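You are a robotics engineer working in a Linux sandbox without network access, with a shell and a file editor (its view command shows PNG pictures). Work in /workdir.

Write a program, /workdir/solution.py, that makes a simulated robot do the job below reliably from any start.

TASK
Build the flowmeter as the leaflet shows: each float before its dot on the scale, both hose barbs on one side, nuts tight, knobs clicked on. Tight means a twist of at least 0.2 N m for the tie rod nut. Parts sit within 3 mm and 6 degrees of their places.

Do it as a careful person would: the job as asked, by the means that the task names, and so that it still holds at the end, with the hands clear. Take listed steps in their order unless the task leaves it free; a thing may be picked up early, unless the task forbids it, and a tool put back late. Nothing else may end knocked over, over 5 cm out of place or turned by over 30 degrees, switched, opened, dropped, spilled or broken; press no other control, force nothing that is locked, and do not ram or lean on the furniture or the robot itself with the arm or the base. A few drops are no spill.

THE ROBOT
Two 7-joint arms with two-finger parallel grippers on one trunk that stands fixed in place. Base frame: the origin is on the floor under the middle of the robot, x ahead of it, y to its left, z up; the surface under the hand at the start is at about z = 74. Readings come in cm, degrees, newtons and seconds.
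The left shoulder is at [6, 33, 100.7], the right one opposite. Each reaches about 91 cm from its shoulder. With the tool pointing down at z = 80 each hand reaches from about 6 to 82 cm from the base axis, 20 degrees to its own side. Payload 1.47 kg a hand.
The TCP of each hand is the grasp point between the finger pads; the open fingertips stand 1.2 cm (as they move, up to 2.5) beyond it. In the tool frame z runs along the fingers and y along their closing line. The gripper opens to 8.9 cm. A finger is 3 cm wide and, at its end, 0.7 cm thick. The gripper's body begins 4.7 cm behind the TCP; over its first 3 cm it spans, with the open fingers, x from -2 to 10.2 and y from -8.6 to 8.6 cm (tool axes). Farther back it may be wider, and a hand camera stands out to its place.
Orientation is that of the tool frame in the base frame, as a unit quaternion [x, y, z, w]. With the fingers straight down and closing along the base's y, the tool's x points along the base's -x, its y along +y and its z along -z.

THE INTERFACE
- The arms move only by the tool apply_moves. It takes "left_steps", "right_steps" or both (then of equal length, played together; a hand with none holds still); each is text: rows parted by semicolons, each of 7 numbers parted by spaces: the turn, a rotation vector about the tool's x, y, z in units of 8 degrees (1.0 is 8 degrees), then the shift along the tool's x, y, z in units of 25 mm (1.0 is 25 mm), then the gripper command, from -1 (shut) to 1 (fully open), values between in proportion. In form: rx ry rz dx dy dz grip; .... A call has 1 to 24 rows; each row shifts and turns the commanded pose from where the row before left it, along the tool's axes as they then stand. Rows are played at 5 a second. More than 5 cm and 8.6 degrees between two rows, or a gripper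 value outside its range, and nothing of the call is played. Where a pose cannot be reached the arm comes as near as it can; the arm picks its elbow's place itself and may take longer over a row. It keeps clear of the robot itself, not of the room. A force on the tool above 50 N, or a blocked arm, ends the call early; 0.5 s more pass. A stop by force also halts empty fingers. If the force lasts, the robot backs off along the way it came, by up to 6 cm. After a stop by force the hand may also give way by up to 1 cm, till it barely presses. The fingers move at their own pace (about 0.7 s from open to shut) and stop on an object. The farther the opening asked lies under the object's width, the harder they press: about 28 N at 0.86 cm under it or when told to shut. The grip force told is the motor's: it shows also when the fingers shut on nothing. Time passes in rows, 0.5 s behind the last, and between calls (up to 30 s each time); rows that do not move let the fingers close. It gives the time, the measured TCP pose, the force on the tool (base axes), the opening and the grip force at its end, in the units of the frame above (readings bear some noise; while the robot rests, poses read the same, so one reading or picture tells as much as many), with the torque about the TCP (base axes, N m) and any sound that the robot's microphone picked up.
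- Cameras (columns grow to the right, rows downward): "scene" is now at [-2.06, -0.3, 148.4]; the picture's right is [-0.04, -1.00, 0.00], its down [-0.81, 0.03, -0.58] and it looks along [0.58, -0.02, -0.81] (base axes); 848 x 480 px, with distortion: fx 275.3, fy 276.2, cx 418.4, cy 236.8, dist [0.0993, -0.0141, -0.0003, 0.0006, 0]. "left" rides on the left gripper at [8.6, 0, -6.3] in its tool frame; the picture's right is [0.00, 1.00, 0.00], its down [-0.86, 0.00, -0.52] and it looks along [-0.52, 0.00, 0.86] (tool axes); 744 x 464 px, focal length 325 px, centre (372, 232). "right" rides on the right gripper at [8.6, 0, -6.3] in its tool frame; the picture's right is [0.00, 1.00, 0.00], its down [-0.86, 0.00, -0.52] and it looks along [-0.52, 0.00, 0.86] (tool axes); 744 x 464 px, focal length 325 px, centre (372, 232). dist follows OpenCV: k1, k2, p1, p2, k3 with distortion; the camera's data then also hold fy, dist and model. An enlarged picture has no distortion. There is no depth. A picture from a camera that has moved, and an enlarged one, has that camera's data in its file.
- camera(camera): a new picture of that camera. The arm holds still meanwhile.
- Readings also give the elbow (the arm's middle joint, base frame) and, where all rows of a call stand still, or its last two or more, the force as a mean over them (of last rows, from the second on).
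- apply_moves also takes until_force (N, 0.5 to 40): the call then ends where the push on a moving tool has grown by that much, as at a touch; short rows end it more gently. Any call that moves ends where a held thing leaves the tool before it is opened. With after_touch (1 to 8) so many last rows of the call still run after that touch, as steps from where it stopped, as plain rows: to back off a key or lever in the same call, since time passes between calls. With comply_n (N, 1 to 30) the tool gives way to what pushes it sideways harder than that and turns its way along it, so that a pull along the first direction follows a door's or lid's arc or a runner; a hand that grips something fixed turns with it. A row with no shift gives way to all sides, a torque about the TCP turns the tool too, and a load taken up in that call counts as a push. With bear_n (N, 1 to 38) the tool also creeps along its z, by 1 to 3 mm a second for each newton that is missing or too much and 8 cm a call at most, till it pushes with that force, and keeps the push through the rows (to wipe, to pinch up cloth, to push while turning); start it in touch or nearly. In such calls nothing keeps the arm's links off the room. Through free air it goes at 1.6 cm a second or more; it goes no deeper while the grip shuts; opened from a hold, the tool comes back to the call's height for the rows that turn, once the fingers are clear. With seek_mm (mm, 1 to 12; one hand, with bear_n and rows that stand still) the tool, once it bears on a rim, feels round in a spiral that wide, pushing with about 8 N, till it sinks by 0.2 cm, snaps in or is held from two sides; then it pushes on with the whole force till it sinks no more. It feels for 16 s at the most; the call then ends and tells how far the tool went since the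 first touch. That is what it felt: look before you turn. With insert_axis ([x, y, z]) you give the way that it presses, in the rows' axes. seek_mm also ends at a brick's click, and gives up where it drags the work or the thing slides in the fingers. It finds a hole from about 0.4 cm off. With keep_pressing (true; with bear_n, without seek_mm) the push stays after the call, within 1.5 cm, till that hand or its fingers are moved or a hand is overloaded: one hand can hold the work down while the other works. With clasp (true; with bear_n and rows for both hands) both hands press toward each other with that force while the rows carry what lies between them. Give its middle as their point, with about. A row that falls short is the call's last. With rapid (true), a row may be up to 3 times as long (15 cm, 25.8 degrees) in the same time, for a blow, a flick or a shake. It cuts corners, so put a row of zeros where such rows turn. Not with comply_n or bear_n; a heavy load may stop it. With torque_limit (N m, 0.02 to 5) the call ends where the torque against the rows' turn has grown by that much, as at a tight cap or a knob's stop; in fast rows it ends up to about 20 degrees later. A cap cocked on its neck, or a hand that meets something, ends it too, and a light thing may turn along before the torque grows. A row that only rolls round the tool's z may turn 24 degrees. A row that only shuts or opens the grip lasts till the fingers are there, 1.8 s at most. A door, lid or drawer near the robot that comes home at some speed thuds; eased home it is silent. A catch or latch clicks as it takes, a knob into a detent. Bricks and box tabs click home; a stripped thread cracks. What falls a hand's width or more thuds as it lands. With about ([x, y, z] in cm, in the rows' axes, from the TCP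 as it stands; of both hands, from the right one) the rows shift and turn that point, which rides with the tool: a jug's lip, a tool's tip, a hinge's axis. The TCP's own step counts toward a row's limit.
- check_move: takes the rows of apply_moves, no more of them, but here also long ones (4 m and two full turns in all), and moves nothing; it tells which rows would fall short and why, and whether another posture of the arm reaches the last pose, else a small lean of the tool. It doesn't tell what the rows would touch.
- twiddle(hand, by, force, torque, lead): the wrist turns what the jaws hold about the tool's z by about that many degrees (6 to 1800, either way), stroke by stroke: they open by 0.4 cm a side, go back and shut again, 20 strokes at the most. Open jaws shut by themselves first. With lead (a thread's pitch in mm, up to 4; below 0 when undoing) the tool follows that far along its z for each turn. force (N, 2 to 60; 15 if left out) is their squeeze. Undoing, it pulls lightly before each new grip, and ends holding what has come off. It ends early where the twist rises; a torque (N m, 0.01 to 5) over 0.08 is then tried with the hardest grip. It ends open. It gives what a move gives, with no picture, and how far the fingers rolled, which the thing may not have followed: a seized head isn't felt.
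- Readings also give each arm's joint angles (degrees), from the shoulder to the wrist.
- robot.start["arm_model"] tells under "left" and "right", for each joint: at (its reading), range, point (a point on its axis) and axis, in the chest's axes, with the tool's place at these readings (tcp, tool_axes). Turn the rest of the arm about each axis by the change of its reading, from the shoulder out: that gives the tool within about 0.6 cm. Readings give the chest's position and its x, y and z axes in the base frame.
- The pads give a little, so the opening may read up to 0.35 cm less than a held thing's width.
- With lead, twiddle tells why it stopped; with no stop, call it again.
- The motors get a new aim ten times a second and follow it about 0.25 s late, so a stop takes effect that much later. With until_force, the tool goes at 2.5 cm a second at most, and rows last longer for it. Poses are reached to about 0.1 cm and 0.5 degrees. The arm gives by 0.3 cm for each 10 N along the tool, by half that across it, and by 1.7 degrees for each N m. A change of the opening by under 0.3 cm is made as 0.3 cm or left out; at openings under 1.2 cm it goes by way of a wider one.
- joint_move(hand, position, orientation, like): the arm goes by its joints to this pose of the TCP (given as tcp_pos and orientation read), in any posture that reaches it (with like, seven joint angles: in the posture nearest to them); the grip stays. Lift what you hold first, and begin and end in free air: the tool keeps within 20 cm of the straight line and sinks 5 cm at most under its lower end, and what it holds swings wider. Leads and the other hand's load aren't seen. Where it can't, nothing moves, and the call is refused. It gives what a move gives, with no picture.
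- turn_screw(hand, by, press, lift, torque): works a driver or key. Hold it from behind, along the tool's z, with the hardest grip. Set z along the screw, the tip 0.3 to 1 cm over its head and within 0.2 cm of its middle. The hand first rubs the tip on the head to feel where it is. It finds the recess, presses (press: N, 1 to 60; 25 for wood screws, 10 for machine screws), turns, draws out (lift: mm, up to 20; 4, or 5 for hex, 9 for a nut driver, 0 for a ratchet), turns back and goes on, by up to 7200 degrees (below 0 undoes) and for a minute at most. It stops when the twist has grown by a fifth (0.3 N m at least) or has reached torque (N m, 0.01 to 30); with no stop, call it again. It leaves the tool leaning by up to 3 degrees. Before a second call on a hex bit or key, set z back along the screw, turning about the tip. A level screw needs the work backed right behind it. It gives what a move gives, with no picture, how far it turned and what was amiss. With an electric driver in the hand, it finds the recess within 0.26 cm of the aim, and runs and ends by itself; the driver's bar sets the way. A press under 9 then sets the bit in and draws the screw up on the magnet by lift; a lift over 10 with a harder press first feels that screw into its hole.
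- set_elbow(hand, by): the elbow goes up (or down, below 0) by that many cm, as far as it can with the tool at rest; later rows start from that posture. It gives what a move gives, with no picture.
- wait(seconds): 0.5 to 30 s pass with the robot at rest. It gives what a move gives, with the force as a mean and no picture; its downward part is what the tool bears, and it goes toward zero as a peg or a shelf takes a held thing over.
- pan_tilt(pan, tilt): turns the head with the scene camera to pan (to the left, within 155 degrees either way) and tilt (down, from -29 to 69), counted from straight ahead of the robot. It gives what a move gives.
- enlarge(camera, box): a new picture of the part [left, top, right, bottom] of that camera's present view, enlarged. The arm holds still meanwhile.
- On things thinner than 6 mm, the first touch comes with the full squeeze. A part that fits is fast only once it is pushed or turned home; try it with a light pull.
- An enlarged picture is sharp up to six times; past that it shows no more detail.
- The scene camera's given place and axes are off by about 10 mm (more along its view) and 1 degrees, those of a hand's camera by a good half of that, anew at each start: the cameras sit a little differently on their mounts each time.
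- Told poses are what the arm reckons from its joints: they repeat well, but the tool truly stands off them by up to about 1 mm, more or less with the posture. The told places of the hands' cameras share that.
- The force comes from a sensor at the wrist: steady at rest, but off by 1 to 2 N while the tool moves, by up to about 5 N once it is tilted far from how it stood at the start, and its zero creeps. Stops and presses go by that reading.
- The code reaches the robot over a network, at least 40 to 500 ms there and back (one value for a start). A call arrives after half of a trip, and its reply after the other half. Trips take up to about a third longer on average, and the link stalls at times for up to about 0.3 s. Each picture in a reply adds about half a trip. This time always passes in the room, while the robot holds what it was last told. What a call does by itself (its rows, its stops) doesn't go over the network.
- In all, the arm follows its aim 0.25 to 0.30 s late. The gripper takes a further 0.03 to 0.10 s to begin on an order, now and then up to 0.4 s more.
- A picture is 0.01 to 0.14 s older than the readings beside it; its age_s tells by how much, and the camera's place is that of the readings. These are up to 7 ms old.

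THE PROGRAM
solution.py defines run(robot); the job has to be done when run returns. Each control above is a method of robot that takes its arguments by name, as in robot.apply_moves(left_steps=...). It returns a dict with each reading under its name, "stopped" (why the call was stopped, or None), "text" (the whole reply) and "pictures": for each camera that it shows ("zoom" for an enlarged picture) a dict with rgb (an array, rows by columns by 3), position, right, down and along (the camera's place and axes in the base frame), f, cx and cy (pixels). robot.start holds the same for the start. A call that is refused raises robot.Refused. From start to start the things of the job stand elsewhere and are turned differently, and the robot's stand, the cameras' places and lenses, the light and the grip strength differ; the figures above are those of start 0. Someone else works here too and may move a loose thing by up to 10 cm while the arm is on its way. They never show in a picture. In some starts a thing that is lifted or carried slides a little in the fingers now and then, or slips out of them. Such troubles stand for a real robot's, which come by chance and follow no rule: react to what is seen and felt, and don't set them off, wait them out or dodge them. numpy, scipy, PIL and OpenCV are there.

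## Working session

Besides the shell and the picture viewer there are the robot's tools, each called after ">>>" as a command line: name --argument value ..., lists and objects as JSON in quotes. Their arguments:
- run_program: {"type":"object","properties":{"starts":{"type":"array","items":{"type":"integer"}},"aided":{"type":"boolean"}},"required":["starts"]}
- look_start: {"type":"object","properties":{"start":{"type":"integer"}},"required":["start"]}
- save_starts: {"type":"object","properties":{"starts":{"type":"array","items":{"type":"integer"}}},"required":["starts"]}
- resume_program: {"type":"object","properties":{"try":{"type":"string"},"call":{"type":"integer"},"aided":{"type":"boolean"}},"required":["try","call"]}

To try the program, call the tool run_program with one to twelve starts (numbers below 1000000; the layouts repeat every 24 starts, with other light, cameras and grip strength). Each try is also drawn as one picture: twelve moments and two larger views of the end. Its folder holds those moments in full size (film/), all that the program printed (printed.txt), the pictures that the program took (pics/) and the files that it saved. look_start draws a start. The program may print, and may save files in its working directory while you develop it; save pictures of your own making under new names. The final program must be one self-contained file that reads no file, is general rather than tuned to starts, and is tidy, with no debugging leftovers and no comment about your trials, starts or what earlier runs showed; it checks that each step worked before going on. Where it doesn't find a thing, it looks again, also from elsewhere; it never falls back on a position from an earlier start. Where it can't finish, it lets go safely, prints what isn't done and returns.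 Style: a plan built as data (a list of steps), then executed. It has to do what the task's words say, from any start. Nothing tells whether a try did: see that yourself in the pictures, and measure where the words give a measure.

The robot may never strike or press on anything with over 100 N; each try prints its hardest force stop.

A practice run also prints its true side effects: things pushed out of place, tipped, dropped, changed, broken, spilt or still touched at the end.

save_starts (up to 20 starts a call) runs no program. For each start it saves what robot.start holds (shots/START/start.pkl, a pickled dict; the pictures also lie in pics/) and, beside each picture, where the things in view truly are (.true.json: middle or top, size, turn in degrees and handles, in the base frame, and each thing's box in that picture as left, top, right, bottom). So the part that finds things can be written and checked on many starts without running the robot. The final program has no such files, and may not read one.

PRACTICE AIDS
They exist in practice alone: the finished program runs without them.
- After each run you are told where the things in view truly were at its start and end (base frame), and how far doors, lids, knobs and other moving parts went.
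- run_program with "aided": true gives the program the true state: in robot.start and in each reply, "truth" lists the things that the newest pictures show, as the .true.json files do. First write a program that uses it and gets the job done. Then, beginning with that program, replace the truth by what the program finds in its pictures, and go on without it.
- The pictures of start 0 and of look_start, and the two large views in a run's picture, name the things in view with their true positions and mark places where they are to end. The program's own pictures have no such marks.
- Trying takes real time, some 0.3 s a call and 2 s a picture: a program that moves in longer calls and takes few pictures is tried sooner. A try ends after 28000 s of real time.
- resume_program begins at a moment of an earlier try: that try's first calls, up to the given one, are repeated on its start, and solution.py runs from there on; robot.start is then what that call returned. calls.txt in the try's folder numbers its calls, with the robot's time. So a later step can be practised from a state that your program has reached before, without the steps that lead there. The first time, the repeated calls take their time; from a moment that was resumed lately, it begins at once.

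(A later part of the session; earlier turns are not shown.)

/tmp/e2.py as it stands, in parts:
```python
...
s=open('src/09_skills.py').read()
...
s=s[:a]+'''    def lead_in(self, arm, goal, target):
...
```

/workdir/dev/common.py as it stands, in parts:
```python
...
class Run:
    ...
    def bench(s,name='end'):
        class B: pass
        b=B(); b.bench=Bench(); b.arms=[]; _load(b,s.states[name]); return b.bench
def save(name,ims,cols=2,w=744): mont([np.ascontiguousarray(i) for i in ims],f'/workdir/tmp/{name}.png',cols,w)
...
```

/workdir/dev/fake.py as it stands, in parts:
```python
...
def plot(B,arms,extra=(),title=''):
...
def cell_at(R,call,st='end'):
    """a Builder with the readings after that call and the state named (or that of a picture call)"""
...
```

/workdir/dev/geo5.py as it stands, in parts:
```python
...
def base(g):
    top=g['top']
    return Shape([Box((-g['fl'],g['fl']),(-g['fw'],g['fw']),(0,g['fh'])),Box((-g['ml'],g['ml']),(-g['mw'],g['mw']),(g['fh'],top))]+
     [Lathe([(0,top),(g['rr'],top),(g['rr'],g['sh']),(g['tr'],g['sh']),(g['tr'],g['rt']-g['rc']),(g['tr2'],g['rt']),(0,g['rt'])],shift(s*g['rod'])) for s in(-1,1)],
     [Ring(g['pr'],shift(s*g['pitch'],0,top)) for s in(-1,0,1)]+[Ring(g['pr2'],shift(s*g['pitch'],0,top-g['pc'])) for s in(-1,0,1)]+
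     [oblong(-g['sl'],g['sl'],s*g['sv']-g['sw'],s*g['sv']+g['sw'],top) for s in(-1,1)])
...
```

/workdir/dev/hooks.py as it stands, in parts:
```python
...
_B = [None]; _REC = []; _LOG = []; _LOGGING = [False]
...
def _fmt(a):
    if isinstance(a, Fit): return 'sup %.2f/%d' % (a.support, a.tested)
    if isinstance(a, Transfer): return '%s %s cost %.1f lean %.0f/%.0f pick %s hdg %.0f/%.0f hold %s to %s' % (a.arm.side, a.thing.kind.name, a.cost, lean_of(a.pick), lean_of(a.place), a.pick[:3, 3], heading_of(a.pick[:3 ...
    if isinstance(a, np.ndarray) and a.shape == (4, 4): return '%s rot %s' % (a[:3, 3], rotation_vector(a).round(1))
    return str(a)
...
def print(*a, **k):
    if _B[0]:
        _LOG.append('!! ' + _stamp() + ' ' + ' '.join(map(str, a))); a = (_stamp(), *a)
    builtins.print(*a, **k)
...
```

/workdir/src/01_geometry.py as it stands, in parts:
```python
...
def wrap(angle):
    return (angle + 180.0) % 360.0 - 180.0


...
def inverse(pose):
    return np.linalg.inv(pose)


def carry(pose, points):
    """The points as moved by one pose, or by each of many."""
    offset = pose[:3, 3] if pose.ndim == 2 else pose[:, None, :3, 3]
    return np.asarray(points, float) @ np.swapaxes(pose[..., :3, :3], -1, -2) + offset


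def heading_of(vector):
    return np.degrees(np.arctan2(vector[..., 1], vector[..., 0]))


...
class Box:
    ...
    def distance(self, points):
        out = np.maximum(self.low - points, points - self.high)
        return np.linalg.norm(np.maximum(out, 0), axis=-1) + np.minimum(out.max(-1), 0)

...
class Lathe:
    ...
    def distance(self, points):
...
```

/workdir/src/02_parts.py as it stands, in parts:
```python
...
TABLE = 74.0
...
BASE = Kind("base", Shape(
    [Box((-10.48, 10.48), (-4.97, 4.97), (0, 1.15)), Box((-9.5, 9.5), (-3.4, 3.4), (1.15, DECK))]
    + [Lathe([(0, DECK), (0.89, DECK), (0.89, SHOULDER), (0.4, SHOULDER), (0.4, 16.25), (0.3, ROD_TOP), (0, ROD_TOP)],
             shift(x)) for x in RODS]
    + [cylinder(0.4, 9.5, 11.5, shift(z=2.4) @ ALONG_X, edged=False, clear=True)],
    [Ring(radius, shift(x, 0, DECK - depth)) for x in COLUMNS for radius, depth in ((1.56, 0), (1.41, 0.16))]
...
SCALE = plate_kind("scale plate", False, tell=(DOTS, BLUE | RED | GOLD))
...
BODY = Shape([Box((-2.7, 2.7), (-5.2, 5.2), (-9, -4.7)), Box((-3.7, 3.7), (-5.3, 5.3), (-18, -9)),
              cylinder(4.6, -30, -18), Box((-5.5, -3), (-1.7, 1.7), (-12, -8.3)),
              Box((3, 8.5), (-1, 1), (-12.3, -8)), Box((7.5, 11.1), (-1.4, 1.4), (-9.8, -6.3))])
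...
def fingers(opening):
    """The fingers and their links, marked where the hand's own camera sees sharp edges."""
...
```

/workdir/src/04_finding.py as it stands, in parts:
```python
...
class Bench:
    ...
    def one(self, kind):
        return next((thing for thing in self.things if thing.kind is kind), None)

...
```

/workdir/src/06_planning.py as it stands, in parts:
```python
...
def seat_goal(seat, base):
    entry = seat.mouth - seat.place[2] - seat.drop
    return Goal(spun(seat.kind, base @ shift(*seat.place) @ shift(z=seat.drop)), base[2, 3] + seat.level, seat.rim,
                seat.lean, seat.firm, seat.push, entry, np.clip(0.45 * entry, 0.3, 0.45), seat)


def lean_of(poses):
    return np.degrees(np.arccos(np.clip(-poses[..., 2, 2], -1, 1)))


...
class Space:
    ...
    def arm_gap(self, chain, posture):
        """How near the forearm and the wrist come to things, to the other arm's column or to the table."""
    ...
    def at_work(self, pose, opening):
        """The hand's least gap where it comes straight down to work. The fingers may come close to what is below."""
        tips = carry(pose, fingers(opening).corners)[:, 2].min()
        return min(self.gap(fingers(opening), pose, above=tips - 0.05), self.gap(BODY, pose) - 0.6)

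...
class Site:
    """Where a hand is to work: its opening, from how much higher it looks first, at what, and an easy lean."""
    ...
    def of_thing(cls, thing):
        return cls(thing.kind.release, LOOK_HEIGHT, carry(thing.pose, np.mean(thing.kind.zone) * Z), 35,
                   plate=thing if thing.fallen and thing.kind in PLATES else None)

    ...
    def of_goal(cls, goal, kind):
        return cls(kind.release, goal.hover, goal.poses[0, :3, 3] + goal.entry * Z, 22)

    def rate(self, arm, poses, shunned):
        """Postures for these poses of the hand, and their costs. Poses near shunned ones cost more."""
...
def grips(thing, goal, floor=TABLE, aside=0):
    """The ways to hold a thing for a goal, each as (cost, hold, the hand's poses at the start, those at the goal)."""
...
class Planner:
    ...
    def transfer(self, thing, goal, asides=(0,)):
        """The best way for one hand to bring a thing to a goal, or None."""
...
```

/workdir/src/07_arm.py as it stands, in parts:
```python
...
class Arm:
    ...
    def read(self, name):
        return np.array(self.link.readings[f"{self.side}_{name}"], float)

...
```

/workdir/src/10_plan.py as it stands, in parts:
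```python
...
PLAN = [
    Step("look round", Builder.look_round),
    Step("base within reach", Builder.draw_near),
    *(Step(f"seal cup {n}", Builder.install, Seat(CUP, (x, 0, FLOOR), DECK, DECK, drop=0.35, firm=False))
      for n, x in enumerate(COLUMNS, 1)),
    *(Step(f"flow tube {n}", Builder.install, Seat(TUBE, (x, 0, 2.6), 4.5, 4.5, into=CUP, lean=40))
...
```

View /workdir/tmp/t32.png

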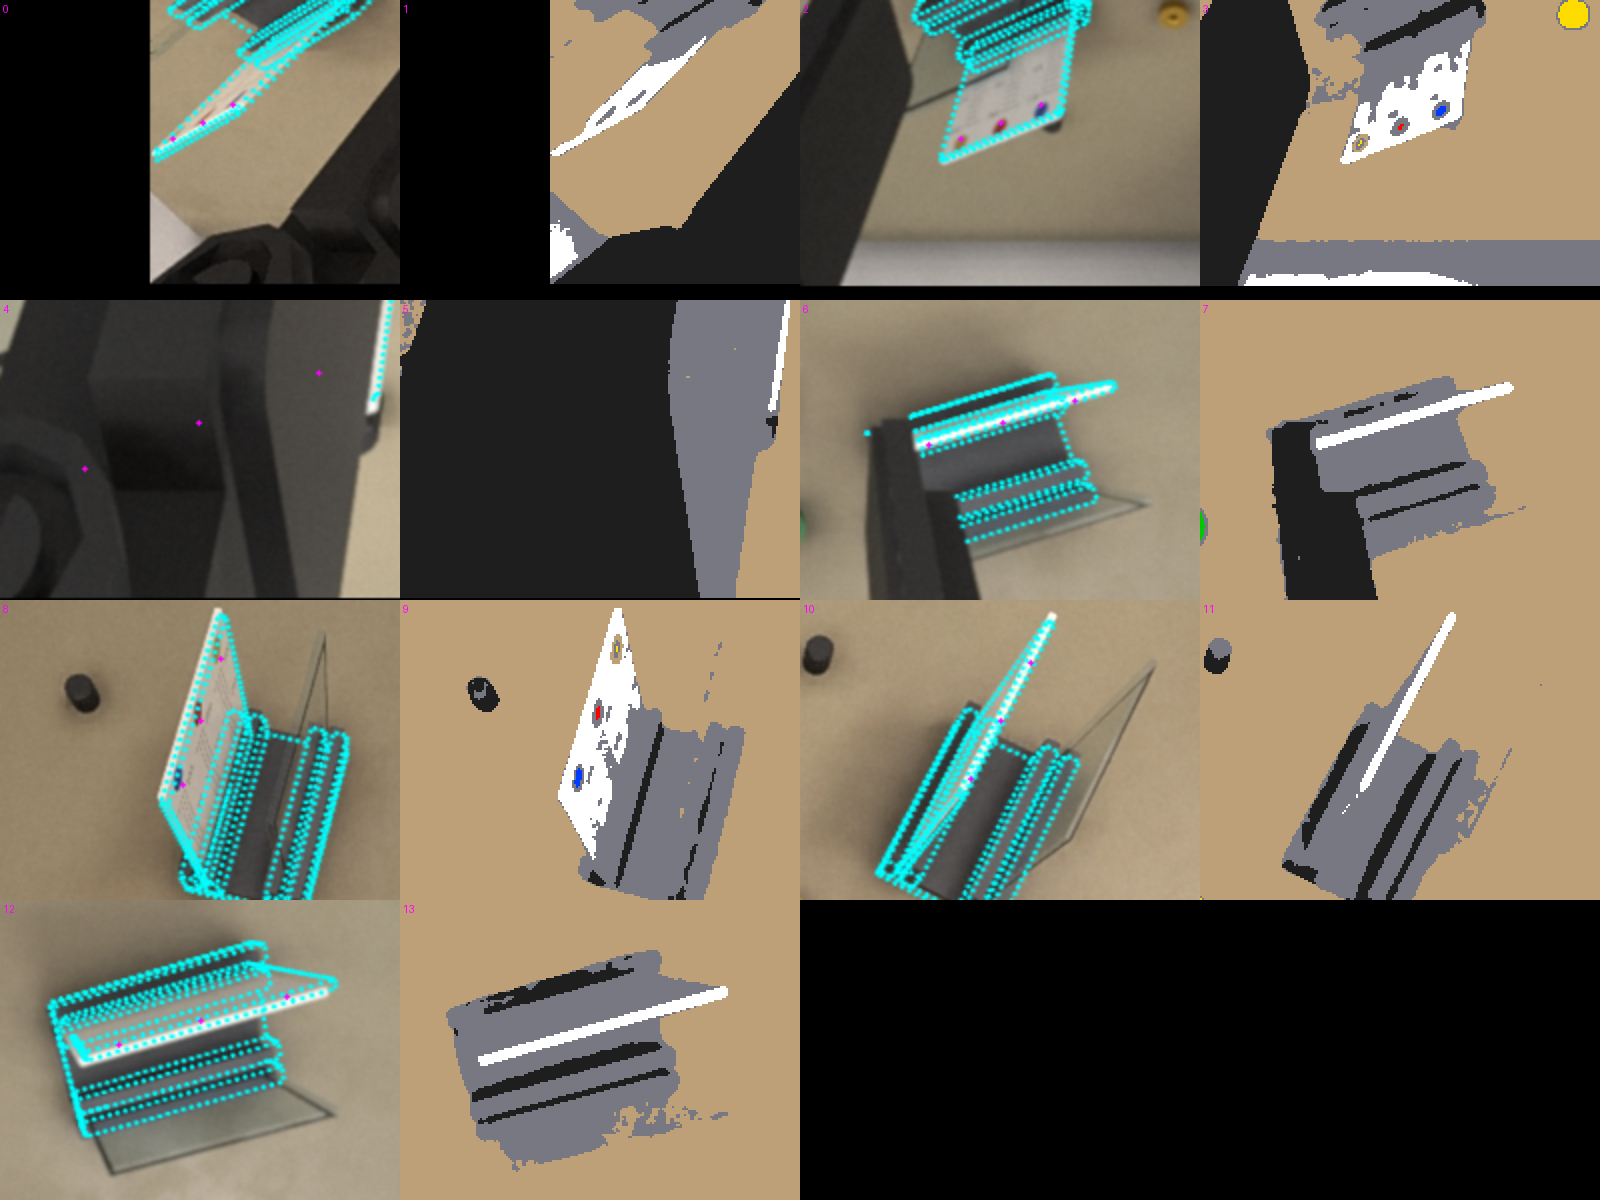

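```bash
cd /workdir; sed -n 398,425p src/06*.py; cat src/05*.py; cat > dev/t33.py <<'E'
exec(open('/workdir/dev/fake.py').read())
R=Run('034_start141'); b=cell_at(R,402); _B[0]=b; _LOGGING[0]=True
P=b.planner; th=b.bench.one(SCALE); base=b.bench.one(BASE); seat=[s.seat for s in PLAN if s.name=='scale plate'][0]; goal=seat_goal(seat,base.pose)
print(_fmt(th.pose),_fmt(goal.poses[0]),_fmt(base.pose)); print(P.transfer(th,goal))
space, start, end = P.space(th), Site.of_thing(th), Site.of_goal(goal, th.kind)
for cost,held,begin,endp in grips(th,goal,TABLE):
  for a in b.arms:
    q,c=start.rate(a,begin,[]); q2,c2=end.rate(a,endp,[])
    if np.isfinite(c).any() or np.isfinite(c2).any():
        k=np.argmin(c)
        print(a.side,np.round(held[:3,3],1),'lean',lean_of(begin[k]).round(),lean_of(endp[0]).round(),'hdg',round(heading_of(begin[k][:3,0])),round(heading_of(endp[0][:3,0])),c.min().round(1),c2.min().round(1),'gaps',round(space.at_work(begin[k],start.opening),2),round(space.at_work(endp[0],end.opening),2), round(space.arm_gap(a.chain,q[k]),1), round(space.arm_gap(a.chain,q2[0]),1)) if np.isfinite(c).any() else None
save('t33',[cv2.resize(plot(b.bench,b.arms),None,fx=2,fy=2)],1,1200)
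E
python dev/t33.py; sed -n 88,106p src/02*.py; cat dev/t3.py
```

```text
        return min(self.arms, key=lambda arm: np.linalg.norm(arm.chain.shoulder - point))

    def transfer(self, thing, goal, asides=(0,)):
        """The best way for one hand to bring a thing to a goal, or None."""
        space, start, end = self.space(thing), Site.of_thing(thing), Site.of_goal(goal, thing.kind)
        foot = max(TABLE, carry(thing.pose, thing.kind.shape.cloud)[:, 2].min())
        floors = foot + LEDGES if (thing.fallen or any(asides)) and thing.kind not in PLATES else [TABLE]
        ways = [way for floor, aside in grid(floors, asides) for way in grips(thing, goal, floor, aside)]
        best, bound, options = None, 25.0, []
        if not ways:
            return None
        for arm in self.arms:
            rated = []
            for site, column in ((start, 2), (end, 3)):
                poses = np.concatenate([way[column] for way in ways])
                cuts = np.cumsum([len(way[column]) for way in ways])[:-1]
                rated.append(zip(*(np.split(values, cuts) for values in (poses, *site.rate(arm, poses, self.shunned)))))
            options += [(way[0] + 0.4 * arm.parked, arm, way[1], *ends) for way, *ends in zip(ways, *rated)]
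        options.sort(key=lambda option: option[0] + option[3][2].min() + option[4][2].min())
        for cost, arm, hold, picks, places in options:
            if cost + picks[2].min() + places[2].min() >= bound:
                break
            placing, place = end.cheapest(space, arm, *places, bound - cost - picks[2].min())
            if place is not None:
                picking, pick = start.cheapest(space, arm, *picks, bound - cost - placing)
                if pick is not None:
                    bound = cost + placing + picking
                    best = Transfer(bound, arm, thing, hold, pick, place, goal)


# ---------------------------------------------------------------- the arm's joints

JOINT_MARGIN = 8.0
FULL_STRETCH = 63.5  # from the shoulder to the wrist
WRIST = 24.7         # from the wrist to the TCP


class Chain:
    """The joints of one arm. Postures are arrays of seven angles; all methods take many at once."""

    def __init__(self, model, chest):
        self.at, self.range = np.array(model["at"]), np.array(model["range"])
        self.points = carry(chest, model["point"])
        self.axes = unit(np.array(model["axis"]) @ chest[:3, :3].T)
        self.tool = chest @ frame(model["tcp"], Rotation.from_matrix(np.transpose(model["tool_axes"])).as_matrix())
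        self.shoulder = self.points[0]
        self.cross = np.array([np.cross(np.eye(3), axis) for axis in self.axes])

    def forward(self, postures):
        """The tool's poses, and each joint's point and axis."""
        count = len(postures)
        rotation, offset = np.tile(np.eye(3), (count, 1, 1)), np.zeros((count, 3))
        points, axes = np.empty((count, 7, 3)), np.empty((count, 7, 3))
        angles = np.radians(postures - self.at)[..., None, None]
        sin, cos = np.sin(angles), np.cos(angles)
        for k, cross in enumerate(self.cross):
            points[:, k], axes[:, k] = rotation @ self.points[k] + offset, rotation @ self.axes[k]
            rotation = rotation @ (np.eye(3) + sin[:, k] * cross + (1 - cos[:, k]) * cross @ cross)
            offset = points[:, k] - rotation @ self.points[k]
        poses = np.tile(np.eye(4), (count, 1, 1))
        poses[:, :3, :3], poses[:, :3, 3] = rotation, offset
        return poses @ self.tool, points, axes

    def solve(self, poses, seeds=None):
        """Postures with the elbow up for these poses, and the strain of each: infinite if it is out of reach."""
        poses = np.asarray(poses).reshape(-1, 4, 4)
        if seeds is None:
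            away = poses[:, :3, 3] - 20 * poses[:, :3, 2] - self.shoulder
            postures = np.tile([0.0, 10.0, 0.0, 100.0, 0.0, 80.0, 0.0], (len(poses), 1))
            postures[:, 0] = np.degrees(np.arctan2(away[:, 1], away[:, 0])) * np.sign(self.axes[0, 2])
            tool, _, axes = self.forward(postures)
            wanted = poses[:, :3, 0]
            postures[:, 6] = np.degrees(np.arctan2((np.cross(tool[:, :3, 0], wanted) * axes[:, 6]).sum(1),
                                                   (tool[:, :3, 0] * wanted).sum(1)))
        else:
            postures = np.array(np.broadcast_to(seeds, (len(poses), 7)), float)
        low, high = self.range[:, 0] + JOINT_MARGIN, self.range[:, 1] - JOINT_MARGIN
        most_roll = high[6] - 15 if seeds is None else np.maximum(high[6] - 15, np.abs(postures[:, 6]) + 3)
        for count in range(30):
            tool, points, axes = self.forward(postures)
            error = np.hstack([poses[:, :3, 3] - tool[:, :3, 3], 20 * np.radians(rotation_vector(
                poses[:, :3, :3] @ tool[:, :3, :3].transpose(0, 2, 1)))])
            size = np.linalg.norm(error, axis=1)
            if size.max() < 0.02 and count > 5:
                break
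            slopes = np.concatenate([np.cross(axes, tool[:, None, :3, 3] - points), 20 * axes], axis=2)
            back = slopes @ np.linalg.inv(slopes.transpose(0, 2, 1) @ slopes + 2 * np.eye(6))
            pull = -np.radians(postures) * (0, 0, 0.6, 0, 0.15, 0, 0) * (count < 18 and seeds is None)
            wish = error * np.minimum(1, 15 / (size + 1e-9))[:, None] - np.einsum("nji,nj->ni", slopes, pull)
            postures += np.degrees(np.clip(np.einsum("nji,ni->nj", back, wish) + pull, -0.5, 0.5))
            postures[:, 6] = wrap(postures[:, 6])
            postures[:, :6] = np.clip(postures[:, :6], low[:6], high[:6])
        stretch = np.linalg.norm(points[:, 4] - self.shoulder, axis=1)
        spare = np.minimum(postures - low, high - postures)
        strain = 2 * (np.maximum(stretch - 55, 0) / 8) ** 2 + (np.maximum(1 - spare[:, 3:] / 45, 0) ** 2).sum(1)
        reached = (size < 0.1) & (stretch < FULL_STRETCH) & (np.abs(postures[:, 6]) < most_roll)
        return postures, np.where(reached, strain + (postures[:, 4] / 90) ** 2, np.inf)
[0 956s] [ 79.534 -29.629  74.506] rot [ -0.2   0.1 -98.6] [63.547 -9.213 76.199] rot [ -0.1   0.4 -83.6] [60.851 -9.508 74.014] rot [ -0.1   0.4 -83.6]
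[0 956s] None
[0 956s] right [-0.6  0.  11.3] lean 16.0 15.0 hdg 83 96 5.0 1.4 gaps 2.4 -0.02 11.0 11.0
[0 956s] right [-0.2  0.  11.4] lean 16.0 15.0 hdg 83 96 4.9 1.4 gaps 2.4 -0.02 11.0 11.0
[0 956s] right [ 0.1  0.  11.5] lean 16.0 15.0 hdg 83 96 4.9 1.4 gaps 2.4 -0.15 11.0 11.0
[0 956s] right [-5.8  0.   9.5] lean 23.0 23.0 hdg 83 96 5.2 2.1 gaps 2.4 -0.17 11.0 11.0
[0 956s] right [-5.5  0.   9.6] lean 23.0 23.0 hdg 83 96 5.2 2.1 gaps 2.4 -0.17 11.0 11.0
[0 956s] right [-5.1  0.   9.8] lean 23.0 23.0 hdg 83 96 5.2 2.1 gaps 2.4 -0.14 11.0 11.0
[0 956s] right [-4.7  0.   9.9] lean 23.0 23.0 hdg 83 96 5.2 2.1 gaps 2.4 -0.15 11.0 11.0
[0 956s] right [-2.7  0.  10.8] lean 23.0 23.0 hdg 83 96 5.1 2.0 gaps 2.4 -0.12 11.0 11.0
[0 956s] right [-2.3  0.  10.9] lean 23.0 23.0 hdg 83 96 5.1 2.0 gaps 2.4 -0.14 11.0 11.0
[0 956s] right [-1.9  0.  11.1] lean 23.0 23.0 hdg 83 96 5.1 2.0 gaps 2.4 -0.17 11.0 11.0
[0 956s] right [-1.6  0.  11.2] lean 23.0 23.0 hdg 83 96 5.1 2.0 gaps 2.4 -0.17 11.0 11.0
[0 956s] right [-1.2  0.  11.4] lean 23.0 23.0 hdg 83 96 5.1 2.0 gaps 2.4 -0.45 11.0 11.0
[0 956s] right [-7.2  0.   8.5] lean 30.0 30.0 hdg 84 96 5.5 2.9 gaps 2.4 -0.35 11.0 10.3
[0 956s] right [-6.8  0.   8.7] lean 30.0 30.0 hdg 84 96 5.5 2.9 gaps 2.4 -0.34 11.0 10.3
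[0 956s] right [-6.5  0.   8.9] lean 30.0 30.0 hdg 84 96 5.4 2.9 gaps 2.4 -0.33 11.0 10.4
[0 956s] right [-6.1  0.   9.1] lean 30.0 30.0 hdg 84 96 5.4 2.9 gaps 2.4 -0.24 11.0 10.5
[0 956s] right [-5.8  0.   9.3] lean 30.0 30.0 hdg 84 96 5.4 2.9 gaps 2.4 -0.15 11.0 10.5
[0 956s] right [-3.9  0.  10.4] lean 30.0 30.0 hdg 84 96 5.4 2.9 gaps 2.4 -0.34 11.0 11.0
[0 956s] right [-3.5  0.  10.6] lean 30.0 30.0 hdg 84 96 5.4 2.9 gaps 2.4 -0.34 11.0 11.0
[0 956s] right [-3.2  0.  10.8] lean 30.0 30.0 hdg 84 96 5.4 2.9 gaps 2.4 -0.59 11.0 11.0
[0 956s] right [-2.8  0.  11. ] lean 30.0 30.0 hdg 84 96 5.4 2.9 gaps 2.4 -0.93 11.0 11.0
[0 956s] right [-2.5  0.  11.2] lean 30.0 30.0 hdg 84 96 5.4 2.9 gaps 2.4 -1.02 11.0 11.0
[0 956s] right [-8.   0.   7.6] lean 38.0 38.0 hdg 85 96 5.9 4.0 gaps 2.4 -0.54 11.0 9.4
[0 956s] right [-7.7  0.   7.8] lean 38.0 38.0 hdg 85 96 5.9 4.0 gaps 2.4 -0.49 11.0 9.5
[0 956s] right [-7.4  0.   8.1] lean 38.0 38.0 hdg 85 96 5.9 4.0 gaps 2.4 -0.41 11.0 9.6
[0 956s] right [-7.1  0.   8.3] lean 38.0 38.0 hdg 85 96 5.9 4.0 gaps 2.4 -0.28 11.0 9.7
[0 956s] right [-6.8  0.   8.6] lean 38.0 38.0 hdg 85 96 5.9 4.0 gaps 2.4 -0.15 11.0 9.8
[0 956s] right [-5.   0.   9.9] lean 38.0 38.0 hdg 85 96 5.9 4.0 gaps 2.4 -0.88 11.0 10.5
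[0 956s] right [-4.7  0.  10.1] lean 38.0 38.0 hdg 85 96 5.9 4.0 gaps 2.4 -1.19 11.0 10.7
[0 956s] right [-4.4  0.  10.4] lean 38.0 38.0 hdg 85 96 5.9 4.0 gaps 2.4 -1.51 11.0 10.8
[0 956s] right [-4.1  0.  10.6] lean 38.0 38.0 hdg 85 96 5.9 4.0 gaps 2.4 -1.48 11.0 11.0
[0 956s] right [-3.8  0.  10.9] lean 38.0 38.0 hdg 85 96 5.9 4.0 gaps 2.4 -1.42 11.0 11.0
[0 956s] right [-8.7  0.   6.6] lean 45.0 45.0 hdg 86 96 6.5 5.4 gaps 2.4 -0.63 11.0 8.6
[0 956s] right [-8.5  0.   6.9] lean 45.0 45.0 hdg 86 96 6.5 5.4 gaps 2.4 -0.6 11.0 8.7
[0 956s] right [-8.2  0.   7.2] lean 45.0 45.0 hdg 86 96 6.5 5.4 gaps 2.4 -0.46 11.0 8.9
[0 956s] right [-7.9  0.   7.4] lean 45.0 45.0 hdg 86 96 6.5 5.4 gaps 2.4 -0.19 11.0 9.0
[0 956s] right [-7.6  0.   7.7] lean 45.0 45.0 hdg 86 96 6.5 5.4 gaps 2.4 -0.36 11.0 9.2
[0 956s] right [-6.1  0.   9.3] lean 45.0 45.0 hdg 86 96 6.6 5.4 gaps 2.4 -1.91 11.0 10.2
[0 956s] right [-5.8  0.   9.6] lean 45.0 45.0 hdg 86 96 6.6 5.4 gaps 2.4 -1.99 11.0 10.4
[0 956s] right [-5.5  0.   9.9] lean 45.0 45.0 hdg 86 96 6.6 5.4 gaps 2.4 -2.03 11.0 10.6
[0 956s] right [-5.2  0.  10.1] lean 45.0 45.0 hdg 86 96 6.6 5.4 gaps 2.4 -1.74 11.0 10.8
[0 956s] right [-4.9  0.  10.4] lean 45.0 45.0 hdg 86 96 6.6 5.4 gaps 2.4 -1.46 11.0 11.0
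[0 956s] right [8.7 0.  6.6] lean 45.0 45.0 hdg -94 -84 6.8 5.7 gaps 2.4 -0.63 11.0 8.6
[0 956s] right [8.5 0.  6.9] lean 45.0 45.0 hdg -94 -84 6.8 5.7 gaps 2.4 -0.6 11.0 8.7
[0 956s] right [8.2 0.  7.2] lean 45.0 45.0 hdg -94 -84 6.8 5.7 gaps 2.4 -0.46 11.0 8.9
[0 956s] right [7.9 0.  7.4] lean 45.0 45.0 hdg -94 -84 6.8 5.7 gaps 2.4 -0.19 11.0 9.0
[0 956s] right [7.6 0.  7.7] lean 45.0 45.0 hdg -94 -84 6.8 5.7 gaps 2.4 -0.36 11.0 9.2
[0 956s] right [ 6.1 -0.   9.3] lean 45.0 45.0 hdg -94 -84 6.9 5.7 gaps 2.4 -1.91 11.0 10.2
[0 956s] right [ 5.8 -0.   9.6] lean 45.0 45.0 hdg -94 -84 6.9 5.7 gaps 2.4 -1.99 11.0 10.4
[0 956s] right [ 5.5 -0.   9.9] lean 45.0 45.0 hdg -94 -84 6.9 5.7 gaps 2.4 -2.03 11.0 10.6
[0 956s] right [ 5.2 -0.  10.1] lean 45.0 45.0 hdg -94 -84 7.0 5.7 gaps 2.4 -1.74 11.0 10.8
[0 956s] right [ 4.9 -0.  10.4] lean 45.0 45.0 hdg -94 -84 7.0 5.7 gaps 2.4 -1.46 11.0 11.0
[0 956s] right [8.  0.  7.6] lean 38.0 38.0 hdg -95 -84 6.2 4.4 gaps 2.4 -0.54 11.0 9.4
[0 956s] right [7.7 0.  7.8] lean 38.0 38.0 hdg -95 -84 6.2 4.4 gaps 2.4 -0.49 11.0 9.5
[0 956s] right [7.4 0.  8.1] lean 38.0 38.0 hdg -95 -84 6.2 4.4 gaps 2.4 -0.41 11.0 9.6
[0 956s] right [7.1 0.  8.3] lean 38.0 38.0 hdg -95 -84 6.2 4.4 gaps 2.4 -0.28 11.0 9.7
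[0 956s] right [6.8 0.  8.6] lean 38.0 38.0 hdg -95 -84 6.2 4.4 gaps 2.4 -0.15 11.0 9.8
[0 956s] right [ 5.  -0.   9.9] lean 38.0 38.0 hdg -95 -84 6.3 4.4 gaps 2.4 -0.88 11.0 10.5
[0 956s] right [ 4.7 -0.  10.1] lean 38.0 38.0 hdg -95 -84 6.3 4.4 gaps 2.4 -1.19 11.0 10.7
[0 956s] right [ 4.4 -0.  10.4] lean 38.0 38.0 hdg -95 -84 6.3 4.4 gaps 2.4 -1.51 11.0 10.8
[0 956s] right [ 4.1 -0.  10.6] lean 38.0 38.0 hdg -95 -84 6.3 4.4 gaps 2.4 -1.48 11.0 11.0
[0 956s] right [ 3.8 -0.  10.9] lean 38.0 38.0 hdg -95 -84 6.3 4.4 gaps 2.4 -1.42 11.0 11.0
[0 956s] right [7.2 0.  8.5] lean 30.0 30.0 hdg -96 -84 5.8 3.3 gaps 2.4 -0.35 11.0 10.3
[0 956s] right [6.8 0.  8.7] lean 30.0 30.0 hdg -96 -84 5.8 3.3 gaps 2.4 -0.34 11.0 10.3
[0 956s] right [6.5 0.  8.9] lean 30.0 30.0 hdg -96 -84 5.8 3.3 gaps 2.4 -0.33 11.0 10.4
[0 956s] right [6.1 0.  9.1] lean 30.0 30.0 hdg -96 -84 5.8 3.3 gaps 2.4 -0.24 11.0 10.5
[0 956s] right [5.8 0.  9.3] lean 30.0 30.0 hdg -96 -84 5.8 3.3 gaps 2.4 -0.15 11.0 10.5
[0 956s] right [ 3.9 -0.  10.4] lean 30.0 30.0 hdg -96 -84 5.8 3.3 gaps 2.4 -0.34 11.0 11.0
[0 956s] right [ 3.5 -0.  10.6] lean 30.0 30.0 hdg -96 -84 5.8 3.3 gaps 2.4 -0.34 11.0 11.0
[0 956s] right [ 3.2 -0.  10.8] lean 30.0 30.0 hdg -96 -84 5.8 3.3 gaps 2.4 -0.59 11.0 11.0
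[0 956s] right [ 2.8 -0.  11. ] lean 30.0 30.0 hdg -96 -84 5.8 3.3 gaps 2.4 -0.93 11.0 11.0
[0 956s] right [ 2.5 -0.  11.2] lean 30.0 30.0 hdg -96 -84 5.8 3.3 gaps 2.4 -1.02 11.0 11.0
[0 956s] right [5.8 0.  9.5] lean 23.0 23.0 hdg -97 -84 5.6 2.4 gaps 2.4 -0.17 11.0 11.0
[0 956s] right [5.5 0.  9.6] lean 23.0 23.0 hdg -97 -84 5.6 2.4 gaps 2.4 -0.17 11.0 11.0
[0 956s] right [5.1 0.  9.8] lean 23.0 23.0 hdg -97 -84 5.6 2.4 gaps 2.4 -0.14 11.0 11.0
[0 956s] right [4.7 0.  9.9] lean 23.0 23.0 hdg -97 -84 5.5 2.4 gaps 2.4 -0.15 11.0 11.0
[0 956s] right [ 2.7 -0.  10.8] lean 23.0 23.0 hdg -97 -84 5.5 2.4 gaps 2.4 -0.12 11.0 11.0
[0 956s] right [ 2.3 -0.  10.9] lean 23.0 23.0 hdg -97 -84 5.5 2.4 gaps 2.4 -0.14 11.0 11.0
[0 956s] right [ 1.9 -0.  11.1] lean 23.0 23.0 hdg -97 -84 5.5 2.4 gaps 2.4 -0.17 11.0 11.0
[0 956s] right [ 1.6 -0.  11.2] lean 23.0 23.0 hdg -97 -84 5.4 2.4 gaps 2.4 -0.17 11.0 11.0
[0 956s] right [ 1.2 -0.  11.4] lean 23.0 23.0 hdg -97 -84 5.4 2.4 gaps 2.4 -0.45 11.0 11.0
[0 956s] right [ 0.6 -0.  11.3] lean 16.0 15.0 hdg -97 -84 5.3 1.8 gaps 2.4 -0.02 11.0 11.0
[0 956s] right [ 0.2 -0.  11.4] lean 16.0 15.0 hdg -97 -84 5.3 1.8 gaps 2.4 -0.02 11.0 11.0
[0 956s] right [-0.1 -0.  11.5] lean 16.0 15.0 hdg -97 -84 5.3 1.8 gaps 2.4 -0.15 11.0 11.0
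    patches=((grid(spaced(-9, 9, 3), (-2.6, 0, 2.6), [DECK]), NEUTRAL),
             (grid(spaced(-9.7, 9.7, 4), (-4.3, 4.3), [1.15]), GREY | DARK),
             (grid(RODS, [0], (6, 9, 12)), DARK), (around(10.5, 5.5), TAN)),
    tell=(grid((10.2, 10.6, 11.0), [0], (2.4, 2.55)), GOLD), headings=(0, 180))
BLOCK = Kind("valve block", Shape(
    [Box((-9.48, 9.48), (-1.59, 1.59), (0, 2.4))]
    + [Lathe([(0, 2.4), (0.8, 2.4), (0.8, 2.82), (0.295, 2.82), (0.295, 3.68), (0.19, 3.8), (0, 3.8)], shift(x))
       for x in COLUMNS]
    + [cylinder(0.4, 9.5, 11.5, shift(z=1.2) @ ALONG_X, edged=False, clear=True)],
    [Ring(0.445, shift(x, 0, 2.4)) for x in RODS]),
    patches=((grid(spaced(-8.7, 8.7, 2), (-1, 1), [2.4]), NEUTRAL | GOLD), (grid(COLUMNS, (-0.5, 0.5), [2.8]), GOLD),
             (around(10, 2.2), TAN)),
    tell=(grid((10.2, 10.6, 11.0), [0], (1.2, 1.35)), GOLD), headings=(0, 180),
    width=3.2, opening=4.4, release=4.0, zone=(0.4, 2.4), offsets=(0.0, -2.0, 2.0), round=False)
DOTS = grid(COLUMNS, [-0.2], [9.55])
SCALE = plate_kind("scale plate", False, tell=(DOTS, BLUE | RED | GOLD))
GUARD = plate_kind("tube guard", True, [Line((-5.2, -0.2, 0), (-5.2, -0.2, 10.2), (5.2, -0.2, 10.2), (5.2, -0.2, 0))])
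PLATES, SLAB = (SCALE, GUARD), SCALE.shape
TUBE = Kind("flow tube", Shape(
exec(open('/workdir/dev/fake.py').read())
def drag(B,arms,P):
    base=B.one(BASE); out=[]
    for _ in range(14):
        r0=P.remoteness(base.pose); c=P.course(base)
        if not c: break
        if c.in_the_way:
            th=c.in_the_way[0]; p=P.clearing(th,base.middle,c.ground)
            if not p: out.append('NOCLEAR '+th.kind.name); break
            th.pose=p.place@p.hold; out.append('clear %s'%th.kind.name.split()[-1]); continue
        B.move(base,base.pose@tow(c.rod,c.bearing,c.length)); out.append('tow %d %s%.0f (%.0f->%.0f)'%(c.length,c.arm.side[0],lean_of(c.grip),r0,P.remoteness(base.pose)))
    return out
nodrag='nodrag' in sys.argv; lim=0 if 'all' in sys.argv else 4
for n in [int(a) for a in sys.argv[1:] if a.isdigit()]:
    B,arms=layout(n); P=Planner(B,arms); base=B.one(BASE); t0=time.time(); out=[] if nodrag else drag(B,arms,P)
    for step in PLAN:
        s=step.seat
        if not s: continue
        if not s.kind: s=replace(s,kind=FLOATS[COLUMNS.index(s.place[0])])
        g=seat_goal(s,base.pose); c=B.loose(s.kind)
        if not c: out.append(s.kind.name[:4]+':missing'); B.things.append(Thing(s.kind,base.pose@shift(*s.place),base,s)); continue
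        ps=[p for p in(P.transfer(t,g) for t in c) if p]; tag=''
        if ps: p=min(ps,key=lambda p:p.cost); th=p.thing
        else:
            th=c[0]; p=None
            for k in range(3):
                t=time.time(); d=P.detour(th,g)
                if not d: break
                tag+='[%s %.0f/%.0f %.1f %.0fs]'%(d.arm.side[0],lean_of(d.pick),lean_of(d.place),d.cost,time.time()-t); th.pose=shift(z=-.7*(not d.goal.firm))@d.place@d.hold; p=P.transfer(th,g)
                if p: break
        rt=''
        if p:
            a=p.arm; a.aim=shift(z=LOOK_HEIGHT)@p.pick; a.posture=a.chain.solve(a.aim)[0][0]; a.load=Thing(s.kind,p.hold)
            try: r=plan_route(P.space(th),a,shift(z=g.hover)@p.place,s.kind.width)
            except Setback: rt='NOROUTE'
            a.load=None
        if not p or tag or rt or p.cost>lim: out.append(step.name.replace('float stop','stop')+':'+tag+('%s %.0f/%.0f %.1f %s'%(p.arm.side[0],lean_of(p.pick),lean_of(p.place),p.cost,rt) if p else 'FAIL'))
        th.pose=base.pose@shift(*s.place); th.on=base; th.seat=s
    print(n,'%.0fs'%(time.time()-t0),' | '.join(out),flush=True)
```

```bash
cd /workdir; grep -n "def fingers" -B3 -A22 src/02*.py; grep -n "def plate_kind" -A12 src/02*.py; grep -n "^BODY" -A8 src/02*.py; cat > dev/t33.py <<'E'
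exec(open('/workdir/dev/fake.py').read())
R=Run('034_start141'); b=cell_at(R,402); _B[0]=b; _LOGGING[0]=True
P=b.planner; th=b.bench.one(SCALE); base=b.bench.one(BASE); seat=[s.seat for s in PLAN if s.name=='scale plate'][0]; goal=seat_goal(seat,base.pose)
space, start, end = P.space(th), Site.of_thing(th), Site.of_goal(goal, th.kind)
n=0
for cost,held,begin,endp in grips(th,goal,TABLE):
    p=endp[0]
    if lean_of(p)>24 or abs(wrap(heading_of(p[:3,0])-96))>20: continue
    tips=carry(p,fingers(end.opening).corners)[:,2].min()
    g=[(round(float(fingers(end.opening).distance(carry(inverse(p)@t.pose,t.kind.shape.cloud)).min()),2),t.kind.name) for t in b.bench.things if t is not th]
    h=[(round(float(BODY.distance(carry(inverse(p)@t.pose,t.kind.shape.cloud)).min()),2),t.kind.name) for t in b.bench.things if t is not th]
    print(np.round(held[:3,3],1),round(lean_of(p)),round(p[2,2],2),np.round(p[:3,2],2),min(g),min(h), np.isfinite(start.rate(b.arms[1],begin,[])[1]).any())
E
python dev/t33.py
```

```text
162-
163-
164-@lru_cache(maxsize=64)
165:def fingers(opening):
166-    """The fingers and their links, marked where the hand's own camera sees sharp edges."""
167-    tip, half, solids, marks = fingertip(opening), opening / 2, [], []
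168-    for side in (-1, 1):
169-        at = shift(0, side * half, tip)
170-        solids += [Box((-x, x), (side * inner, side * outer), zs, at, edged=False) for x, inner, outer, zs in (
171-            (1.57, 0, 0.7, (-4.1, 0)), (0.85, 0.7, 1.35, (-4.1, -0.9)), (1.35, 0.2, 2.4, (-5.3, -3.9)),
172-            (1.35, 0.2, min(5.2 - 0.05 * opening, 8.6 - half), (-8.5 - tip, -5.1)))]
173-        marks += [Line(*[(x, side * y, z) for x, y, z in line], pose=at) for line in (
174-            ((1.574, 0.7, -0.5), (1.574, 0.7, -3.6)), ((1.454, 0.25, -0.143), (1.454, 0.6, -0.143)),
175-            ((1.457, 0, -0.7), (1.457, 0, -3.4)), ((-1.457, 0, -0.7), (-1.457, 0, -3.4)),
176-            ((1, 0, -0.17), (-1, 0, -0.17)))]
177-    return Shape(solids, marks)
178-
179-
74:def plate_kind(name, clear, marks=(), tell=()):
75-    return Kind(name, Shape([Box((-5.5, 5.5), (-0.2, 0.2), (0, 10.6), clear=clear)], marks), tell=tell, round=False,
76-                width=0.4, opening=2.0, release=1.0, zone=(8.7, 10.6),
77-                offsets=(-2.7, -2.3, -1.9, -1.5, -1.1, 1.1, 1.5, 1.9, 2.3, 2.7))
78-
79-
80-ALONG_X = turn(Y, 90)
81-BASE = Kind("base", Shape(
82-    [Box((-10.48, 10.48), (-4.97, 4.97), (0, 1.15)), Box((-9.5, 9.5), (-3.4, 3.4), (1.15, DECK))]
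83-    + [Lathe([(0, DECK), (0.89, DECK), (0.89, SHOULDER), (0.4, SHOULDER), (0.4, 16.25), (0.3, ROD_TOP), (0, ROD_TOP)],
84-             shift(x)) for x in RODS]
85-    + [cylinder(0.4, 9.5, 11.5, shift(z=2.4) @ ALONG_X, edged=False, clear=True)],
86-    [Ring(radius, shift(x, 0, DECK - depth)) for x in COLUMNS for radius, depth in ((1.56, 0), (1.41, 0.16))]
152:BODY = Shape([Box((-2.7, 2.7), (-5.2, 5.2), (-9, -4.7)), Box((-3.7, 3.7), (-5.3, 5.3), (-18, -9)),
153-              cylinder(4.6, -30, -18), Box((-5.5, -3), (-1.7, 1.7), (-12, -8.3)),
154-              Box((3, 8.5), (-1, 1), (-12.3, -8)), Box((7.5, 11.1), (-1.4, 1.4), (-9.8, -6.3))])
155-FINGERS_DOWN = turn(Y, 180)
156-MOUNT = frame((8.6, 0, -6.3), np.column_stack([Y, unit((-0.856, 0, -0.517)), unit((-0.517, 0, 0.856))]))
157-
158-
159-def fingertip(opening):
160-    """How far the fingertips stand beyond the TCP."""
[0 956s] [ 1.2  0.  11.4] 22 -0.93 [ 0.04 -0.38 -0.93] (-0.15, 'float stop') (0.15, 'base') False
[0 956s] [ 1.6  0.  11.2] 22 -0.93 [ 0.04 -0.38 -0.93] (-0.17, 'float stop') (0.52, 'base') False
[0 956s] [ 1.9  0.  11.1] 22 -0.93 [ 0.04 -0.38 -0.93] (-0.17, 'float stop') (0.89, 'base') False
[0 956s] [ 2.3  0.  10.9] 22 -0.93 [ 0.04 -0.38 -0.93] (-0.14, 'float stop') (1.25, 'base') False
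[0 956s] [ 2.7  0.  10.8] 22 -0.93 [ 0.04 -0.38 -0.93] (-0.12, 'float stop') (1.62, 'base') False
[0 956s] [4.7 0.  9.9] 22 -0.93 [ 0.04 -0.38 -0.93] (-0.15, 'flow tube') (1.13, 'base') False
[0 956s] [5.1 0.  9.8] 22 -0.93 [ 0.04 -0.38 -0.93] (-0.14, 'float stop') (0.98, 'base') False
[0 956s] [5.5 0.  9.6] 22 -0.93 [ 0.04 -0.38 -0.93] (-0.17, 'float stop') (0.9, 'base') False
[0 956s] [5.8 0.  9.5] 22 -0.93 [ 0.04 -0.38 -0.93] (-0.17, 'float stop') (0.9, 'base') False
[0 956s] [6.2 0.  9.3] 22 -0.93 [ 0.04 -0.38 -0.93] (-0.15, 'float stop') (0.9, 'base') False
[0 956s] [-0.1  0.  11.5] 15 -0.97 [ 0.02 -0.25 -0.97] (-0.15, 'float stop') (0.97, 'base') False
[0 956s] [ 0.2  0.  11.4] 15 -0.97 [ 0.02 -0.25 -0.97] (-0.02, 'float stop') (1.31, 'base') False
[0 956s] [ 0.6  0.  11.3] 15 -0.97 [ 0.02 -0.25 -0.97] (-0.02, 'float stop') (1.68, 'base') False
[0 956s] [ 1.   0.  11.2] 15 -0.97 [ 0.02 -0.25 -0.97] (0.05, 'float stop') (2.05, 'base') False
[0 956s] [ 1.4  0.  11. ] 15 -0.97 [ 0.02 -0.25 -0.97] (-0.02, 'flow tube') (2.42, 'base') False
[0 956s] [ 3.5  0.  10.5] 15 -0.97 [ 0.02 -0.25 -0.97] (-0.14, 'flow tube') (1.34, 'base') False
[0 956s] [ 3.9  0.  10.4] 15 -0.97 [ 0.02 -0.25 -0.97] (-0.12, 'float stop') (1.28, 'base') False
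[0 956s] [ 4.3  0.  10.3] 15 -0.97 [ 0.02 -0.25 -0.97] (0.05, 'float stop') (1.21, 'base') False
[0 956s] [ 4.7  0.  10.2] 15 -0.97 [ 0.02 -0.25 -0.97] (0.05, 'float stop') (1.16, 'base') False
[0 956s] [ 5.1  0.  10.1] 15 -0.97 [ 0.02 -0.25 -0.97] (-0.01, 'flow tube') (1.11, 'base') False
[0 956s] [-1.4  0.  11.3] 7 -0.99 [ 0.01 -0.13 -0.99] (-0.02, 'float stop') (1.87, 'base') False
[0 956s] [-1.   0.  11.3] 7 -0.99 [ 0.01 -0.13 -0.99] (-0.02, 'float stop') (2.22, 'base') False
[0 956s] [-0.6  0.  11.2] 7 -0.99 [ 0.01 -0.13 -0.99] (0.26, 'float stop') (2.57, 'base') False
[0 956s] [-0.2  0.  11.2] 7 -0.99 [ 0.01 -0.13 -0.99] (0.14, 'flow tube') (2.86, 'base') False
[0 956s] [ 0.2  0.  11.1] 7 -0.99 [ 0.01 -0.13 -0.99] (-0.02, 'flow tube') (2.64, 'base') False
[0 956s] [ 2.4  0.  10.8] 7 -0.99 [ 0.01 -0.13 -0.99] (-0.12, 'float stop') (2.16, 'base') False
[0 956s] [ 2.8  0.  10.8] 7 -0.99 [ 0.01 -0.13 -0.99] (0.0, 'flow tube') (2.11, 'base') False
[0 956s] [ 3.2  0.  10.7] 7 -0.99 [ 0.01 -0.13 -0.99] (0.16, 'float stop') (2.07, 'base') False
[0 956s] [ 3.6  0.  10.7] 7 -0.99 [ 0.01 -0.13 -0.99] (0.14, 'flow tube') (2.02, 'base') False
[0 956s] [ 4.   0.  10.6] 7 -0.99 [ 0.01 -0.13 -0.99] (-0.02, 'float stop') (1.98, 'base') False
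[0 956s] [-2.7  0.  11. ] 0 -1.0 [-0.01  0.   -1.  ] (-0.02, 'float stop') (2.7, 'base') False
[0 956s] [-2.3  0.  11. ] 0 -1.0 [-0.01  0.   -1.  ] (0.15, 'float stop') (3.05, 'base') False
[0 956s] [-1.9  0.  11. ] 0 -1.0 [-0.01  0.   -1.  ] (0.37, 'float stop') (3.41, 'base') False
[0 956s] [-1.5  0.  11. ] 0 -1.0 [-0.01  0.   -1.  ] (0.14, 'float stop') (3.31, 'base') False
[0 956s] [-1.1  0.  11. ] 0 -1.0 [-0.01  0.   -1.  ] (-0.02, 'flow tube') (3.23, 'base') False
[0 956s] [ 1.1  0.  11. ] 0 -1.0 [-0.01  0.   -1.  ] (-0.02, 'flow tube') (3.18, 'base') False
[0 956s] [ 1.5  0.  11. ] 0 -1.0 [-0.01  0.   -1.  ] (0.14, 'float stop') (3.18, 'base') False
[0 956s] [ 1.9  0.  11. ] 0 -1.0 [-0.01  0.   -1.  ] (0.37, 'float stop') (3.18, 'base') False
[0 956s] [ 2.3  0.  11. ] 0 -1.0 [-0.01  0.   -1.  ] (0.15, 'float stop') (3.05, 'base') False
[0 956s] [ 2.7  0.  11. ] 0 -1.0 [-0.01  0.   -1.  ] (-0.02, 'float stop') (2.7, 'base') False
[0 956s] [-4.   0.  10.6] 8 -0.99 [-0.02  0.13 -0.99] (-0.02, 'float stop') (3.36, 'float stop') False
[0 956s] [-3.6  0.  10.7] 8 -0.99 [-0.02  0.13 -0.99] (0.15, 'flow tube') (3.38, 'float stop') False
[0 956s] [-3.2  0.  10.7] 8 -0.99 [-0.02  0.13 -0.99] (0.16, 'float stop') (3.43, 'float stop') False
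[0 956s] [-2.8  0.  10.8] 8 -0.99 [-0.02  0.13 -0.99] (-0.0, 'flow tube') (3.48, 'float stop') False
[0 956s] [-2.4  0.  10.8] 8 -0.99 [-0.02  0.13 -0.99] (-0.12, 'float stop') (3.42, 'float stop') False
[0 956s] [-0.2  0.  11.1] 8 -0.99 [-0.02  0.13 -0.99] (-0.02, 'flow tube') (3.32, 'base') False
[0 956s] [ 0.2  0.  11.2] 8 -0.99 [-0.02  0.13 -0.99] (0.14, 'flow tube') (2.94, 'base') False
[0 956s] [ 0.6  0.  11.2] 8 -0.99 [-0.02  0.13 -0.99] (0.26, 'float stop') (2.57, 'base') False
[0 956s] [ 1.   0.  11.3] 8 -0.99 [-0.02  0.13 -0.99] (-0.02, 'float stop') (2.22, 'base') False
[0 956s] [ 1.4  0.  11.3] 8 -0.99 [-0.02  0.13 -0.99] (-0.02, 'float stop') (1.87, 'base') False
[0 956s] [-5.1  0.  10.1] 15 -0.97 [-0.03  0.26 -0.97] (-0.02, 'flow tube') (2.98, 'float stop') False
[0 956s] [-4.7  0.  10.2] 15 -0.97 [-0.03  0.26 -0.97] (0.05, 'float stop') (3.07, 'float stop') False
[0 956s] [-4.3  0.  10.3] 15 -0.97 [-0.03  0.26 -0.97] (0.05, 'float stop') (2.96, 'float stop') False
[0 956s] [-3.9  0.  10.4] 15 -0.97 [-0.03  0.26 -0.97] (-0.12, 'float stop') (2.89, 'float stop') False
[0 956s] [-3.5  0.  10.5] 15 -0.97 [-0.03  0.26 -0.97] (-0.14, 'flow tube') (2.88, 'float stop') False
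[0 956s] [-1.4  0.  11. ] 15 -0.97 [-0.03  0.26 -0.97] (-0.02, 'flow tube') (2.42, 'base') False
[0 956s] [-1.   0.  11.2] 15 -0.97 [-0.03  0.26 -0.97] (0.05, 'float stop') (2.05, 'base') False
[0 956s] [-0.6  0.  11.3] 15 -0.97 [-0.03  0.26 -0.97] (-0.02, 'float stop') (1.68, 'base') True
[0 956s] [-0.2  0.  11.4] 15 -0.97 [-0.03  0.26 -0.97] (-0.02, 'float stop') (1.31, 'base') True
[0 956s] [ 0.1  0.  11.5] 15 -0.97 [-0.03  0.26 -0.97] (-0.15, 'float stop') (0.97, 'base') True
[0 956s] [-6.2  0.   9.3] 23 -0.92 [-0.05  0.38 -0.92] (-0.15, 'float stop') (2.45, 'float stop') False
[0 956s] [-5.8  0.   9.5] 23 -0.92 [-0.05  0.38 -0.92] (-0.17, 'float stop') (2.34, 'float stop') True
[0 956s] [-5.5  0.   9.6] 23 -0.92 [-0.05  0.38 -0.92] (-0.17, 'float stop') (2.29, 'float stop') True
[0 956s] [-5.1  0.   9.8] 23 -0.92 [-0.05  0.38 -0.92] (-0.14, 'float stop') (2.29, 'float stop') True
[0 956s] [-4.7  0.   9.9] 23 -0.92 [-0.05  0.38 -0.92] (-0.15, 'flow tube') (2.29, 'float stop') True
[0 956s] [-2.7  0.  10.8] 23 -0.92 [-0.05  0.38 -0.92] (-0.12, 'float stop') (1.62, 'base') True
[0 956s] [-2.3  0.  10.9] 23 -0.92 [-0.05  0.38 -0.92] (-0.14, 'float stop') (1.25, 'base') True
[0 956s] [-1.9  0.  11.1] 23 -0.92 [-0.05  0.38 -0.92] (-0.17, 'float stop') (0.89, 'base') True
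[0 956s] [-1.6  0.  11.2] 23 -0.92 [-0.05  0.38 -0.92] (-0.17, 'float stop') (0.52, 'base') True
[0 956s] [-1.2  0.  11.4] 23 -0.92 [-0.05  0.38 -0.92] (-0.15, 'float stop') (0.15, 'base') True
```

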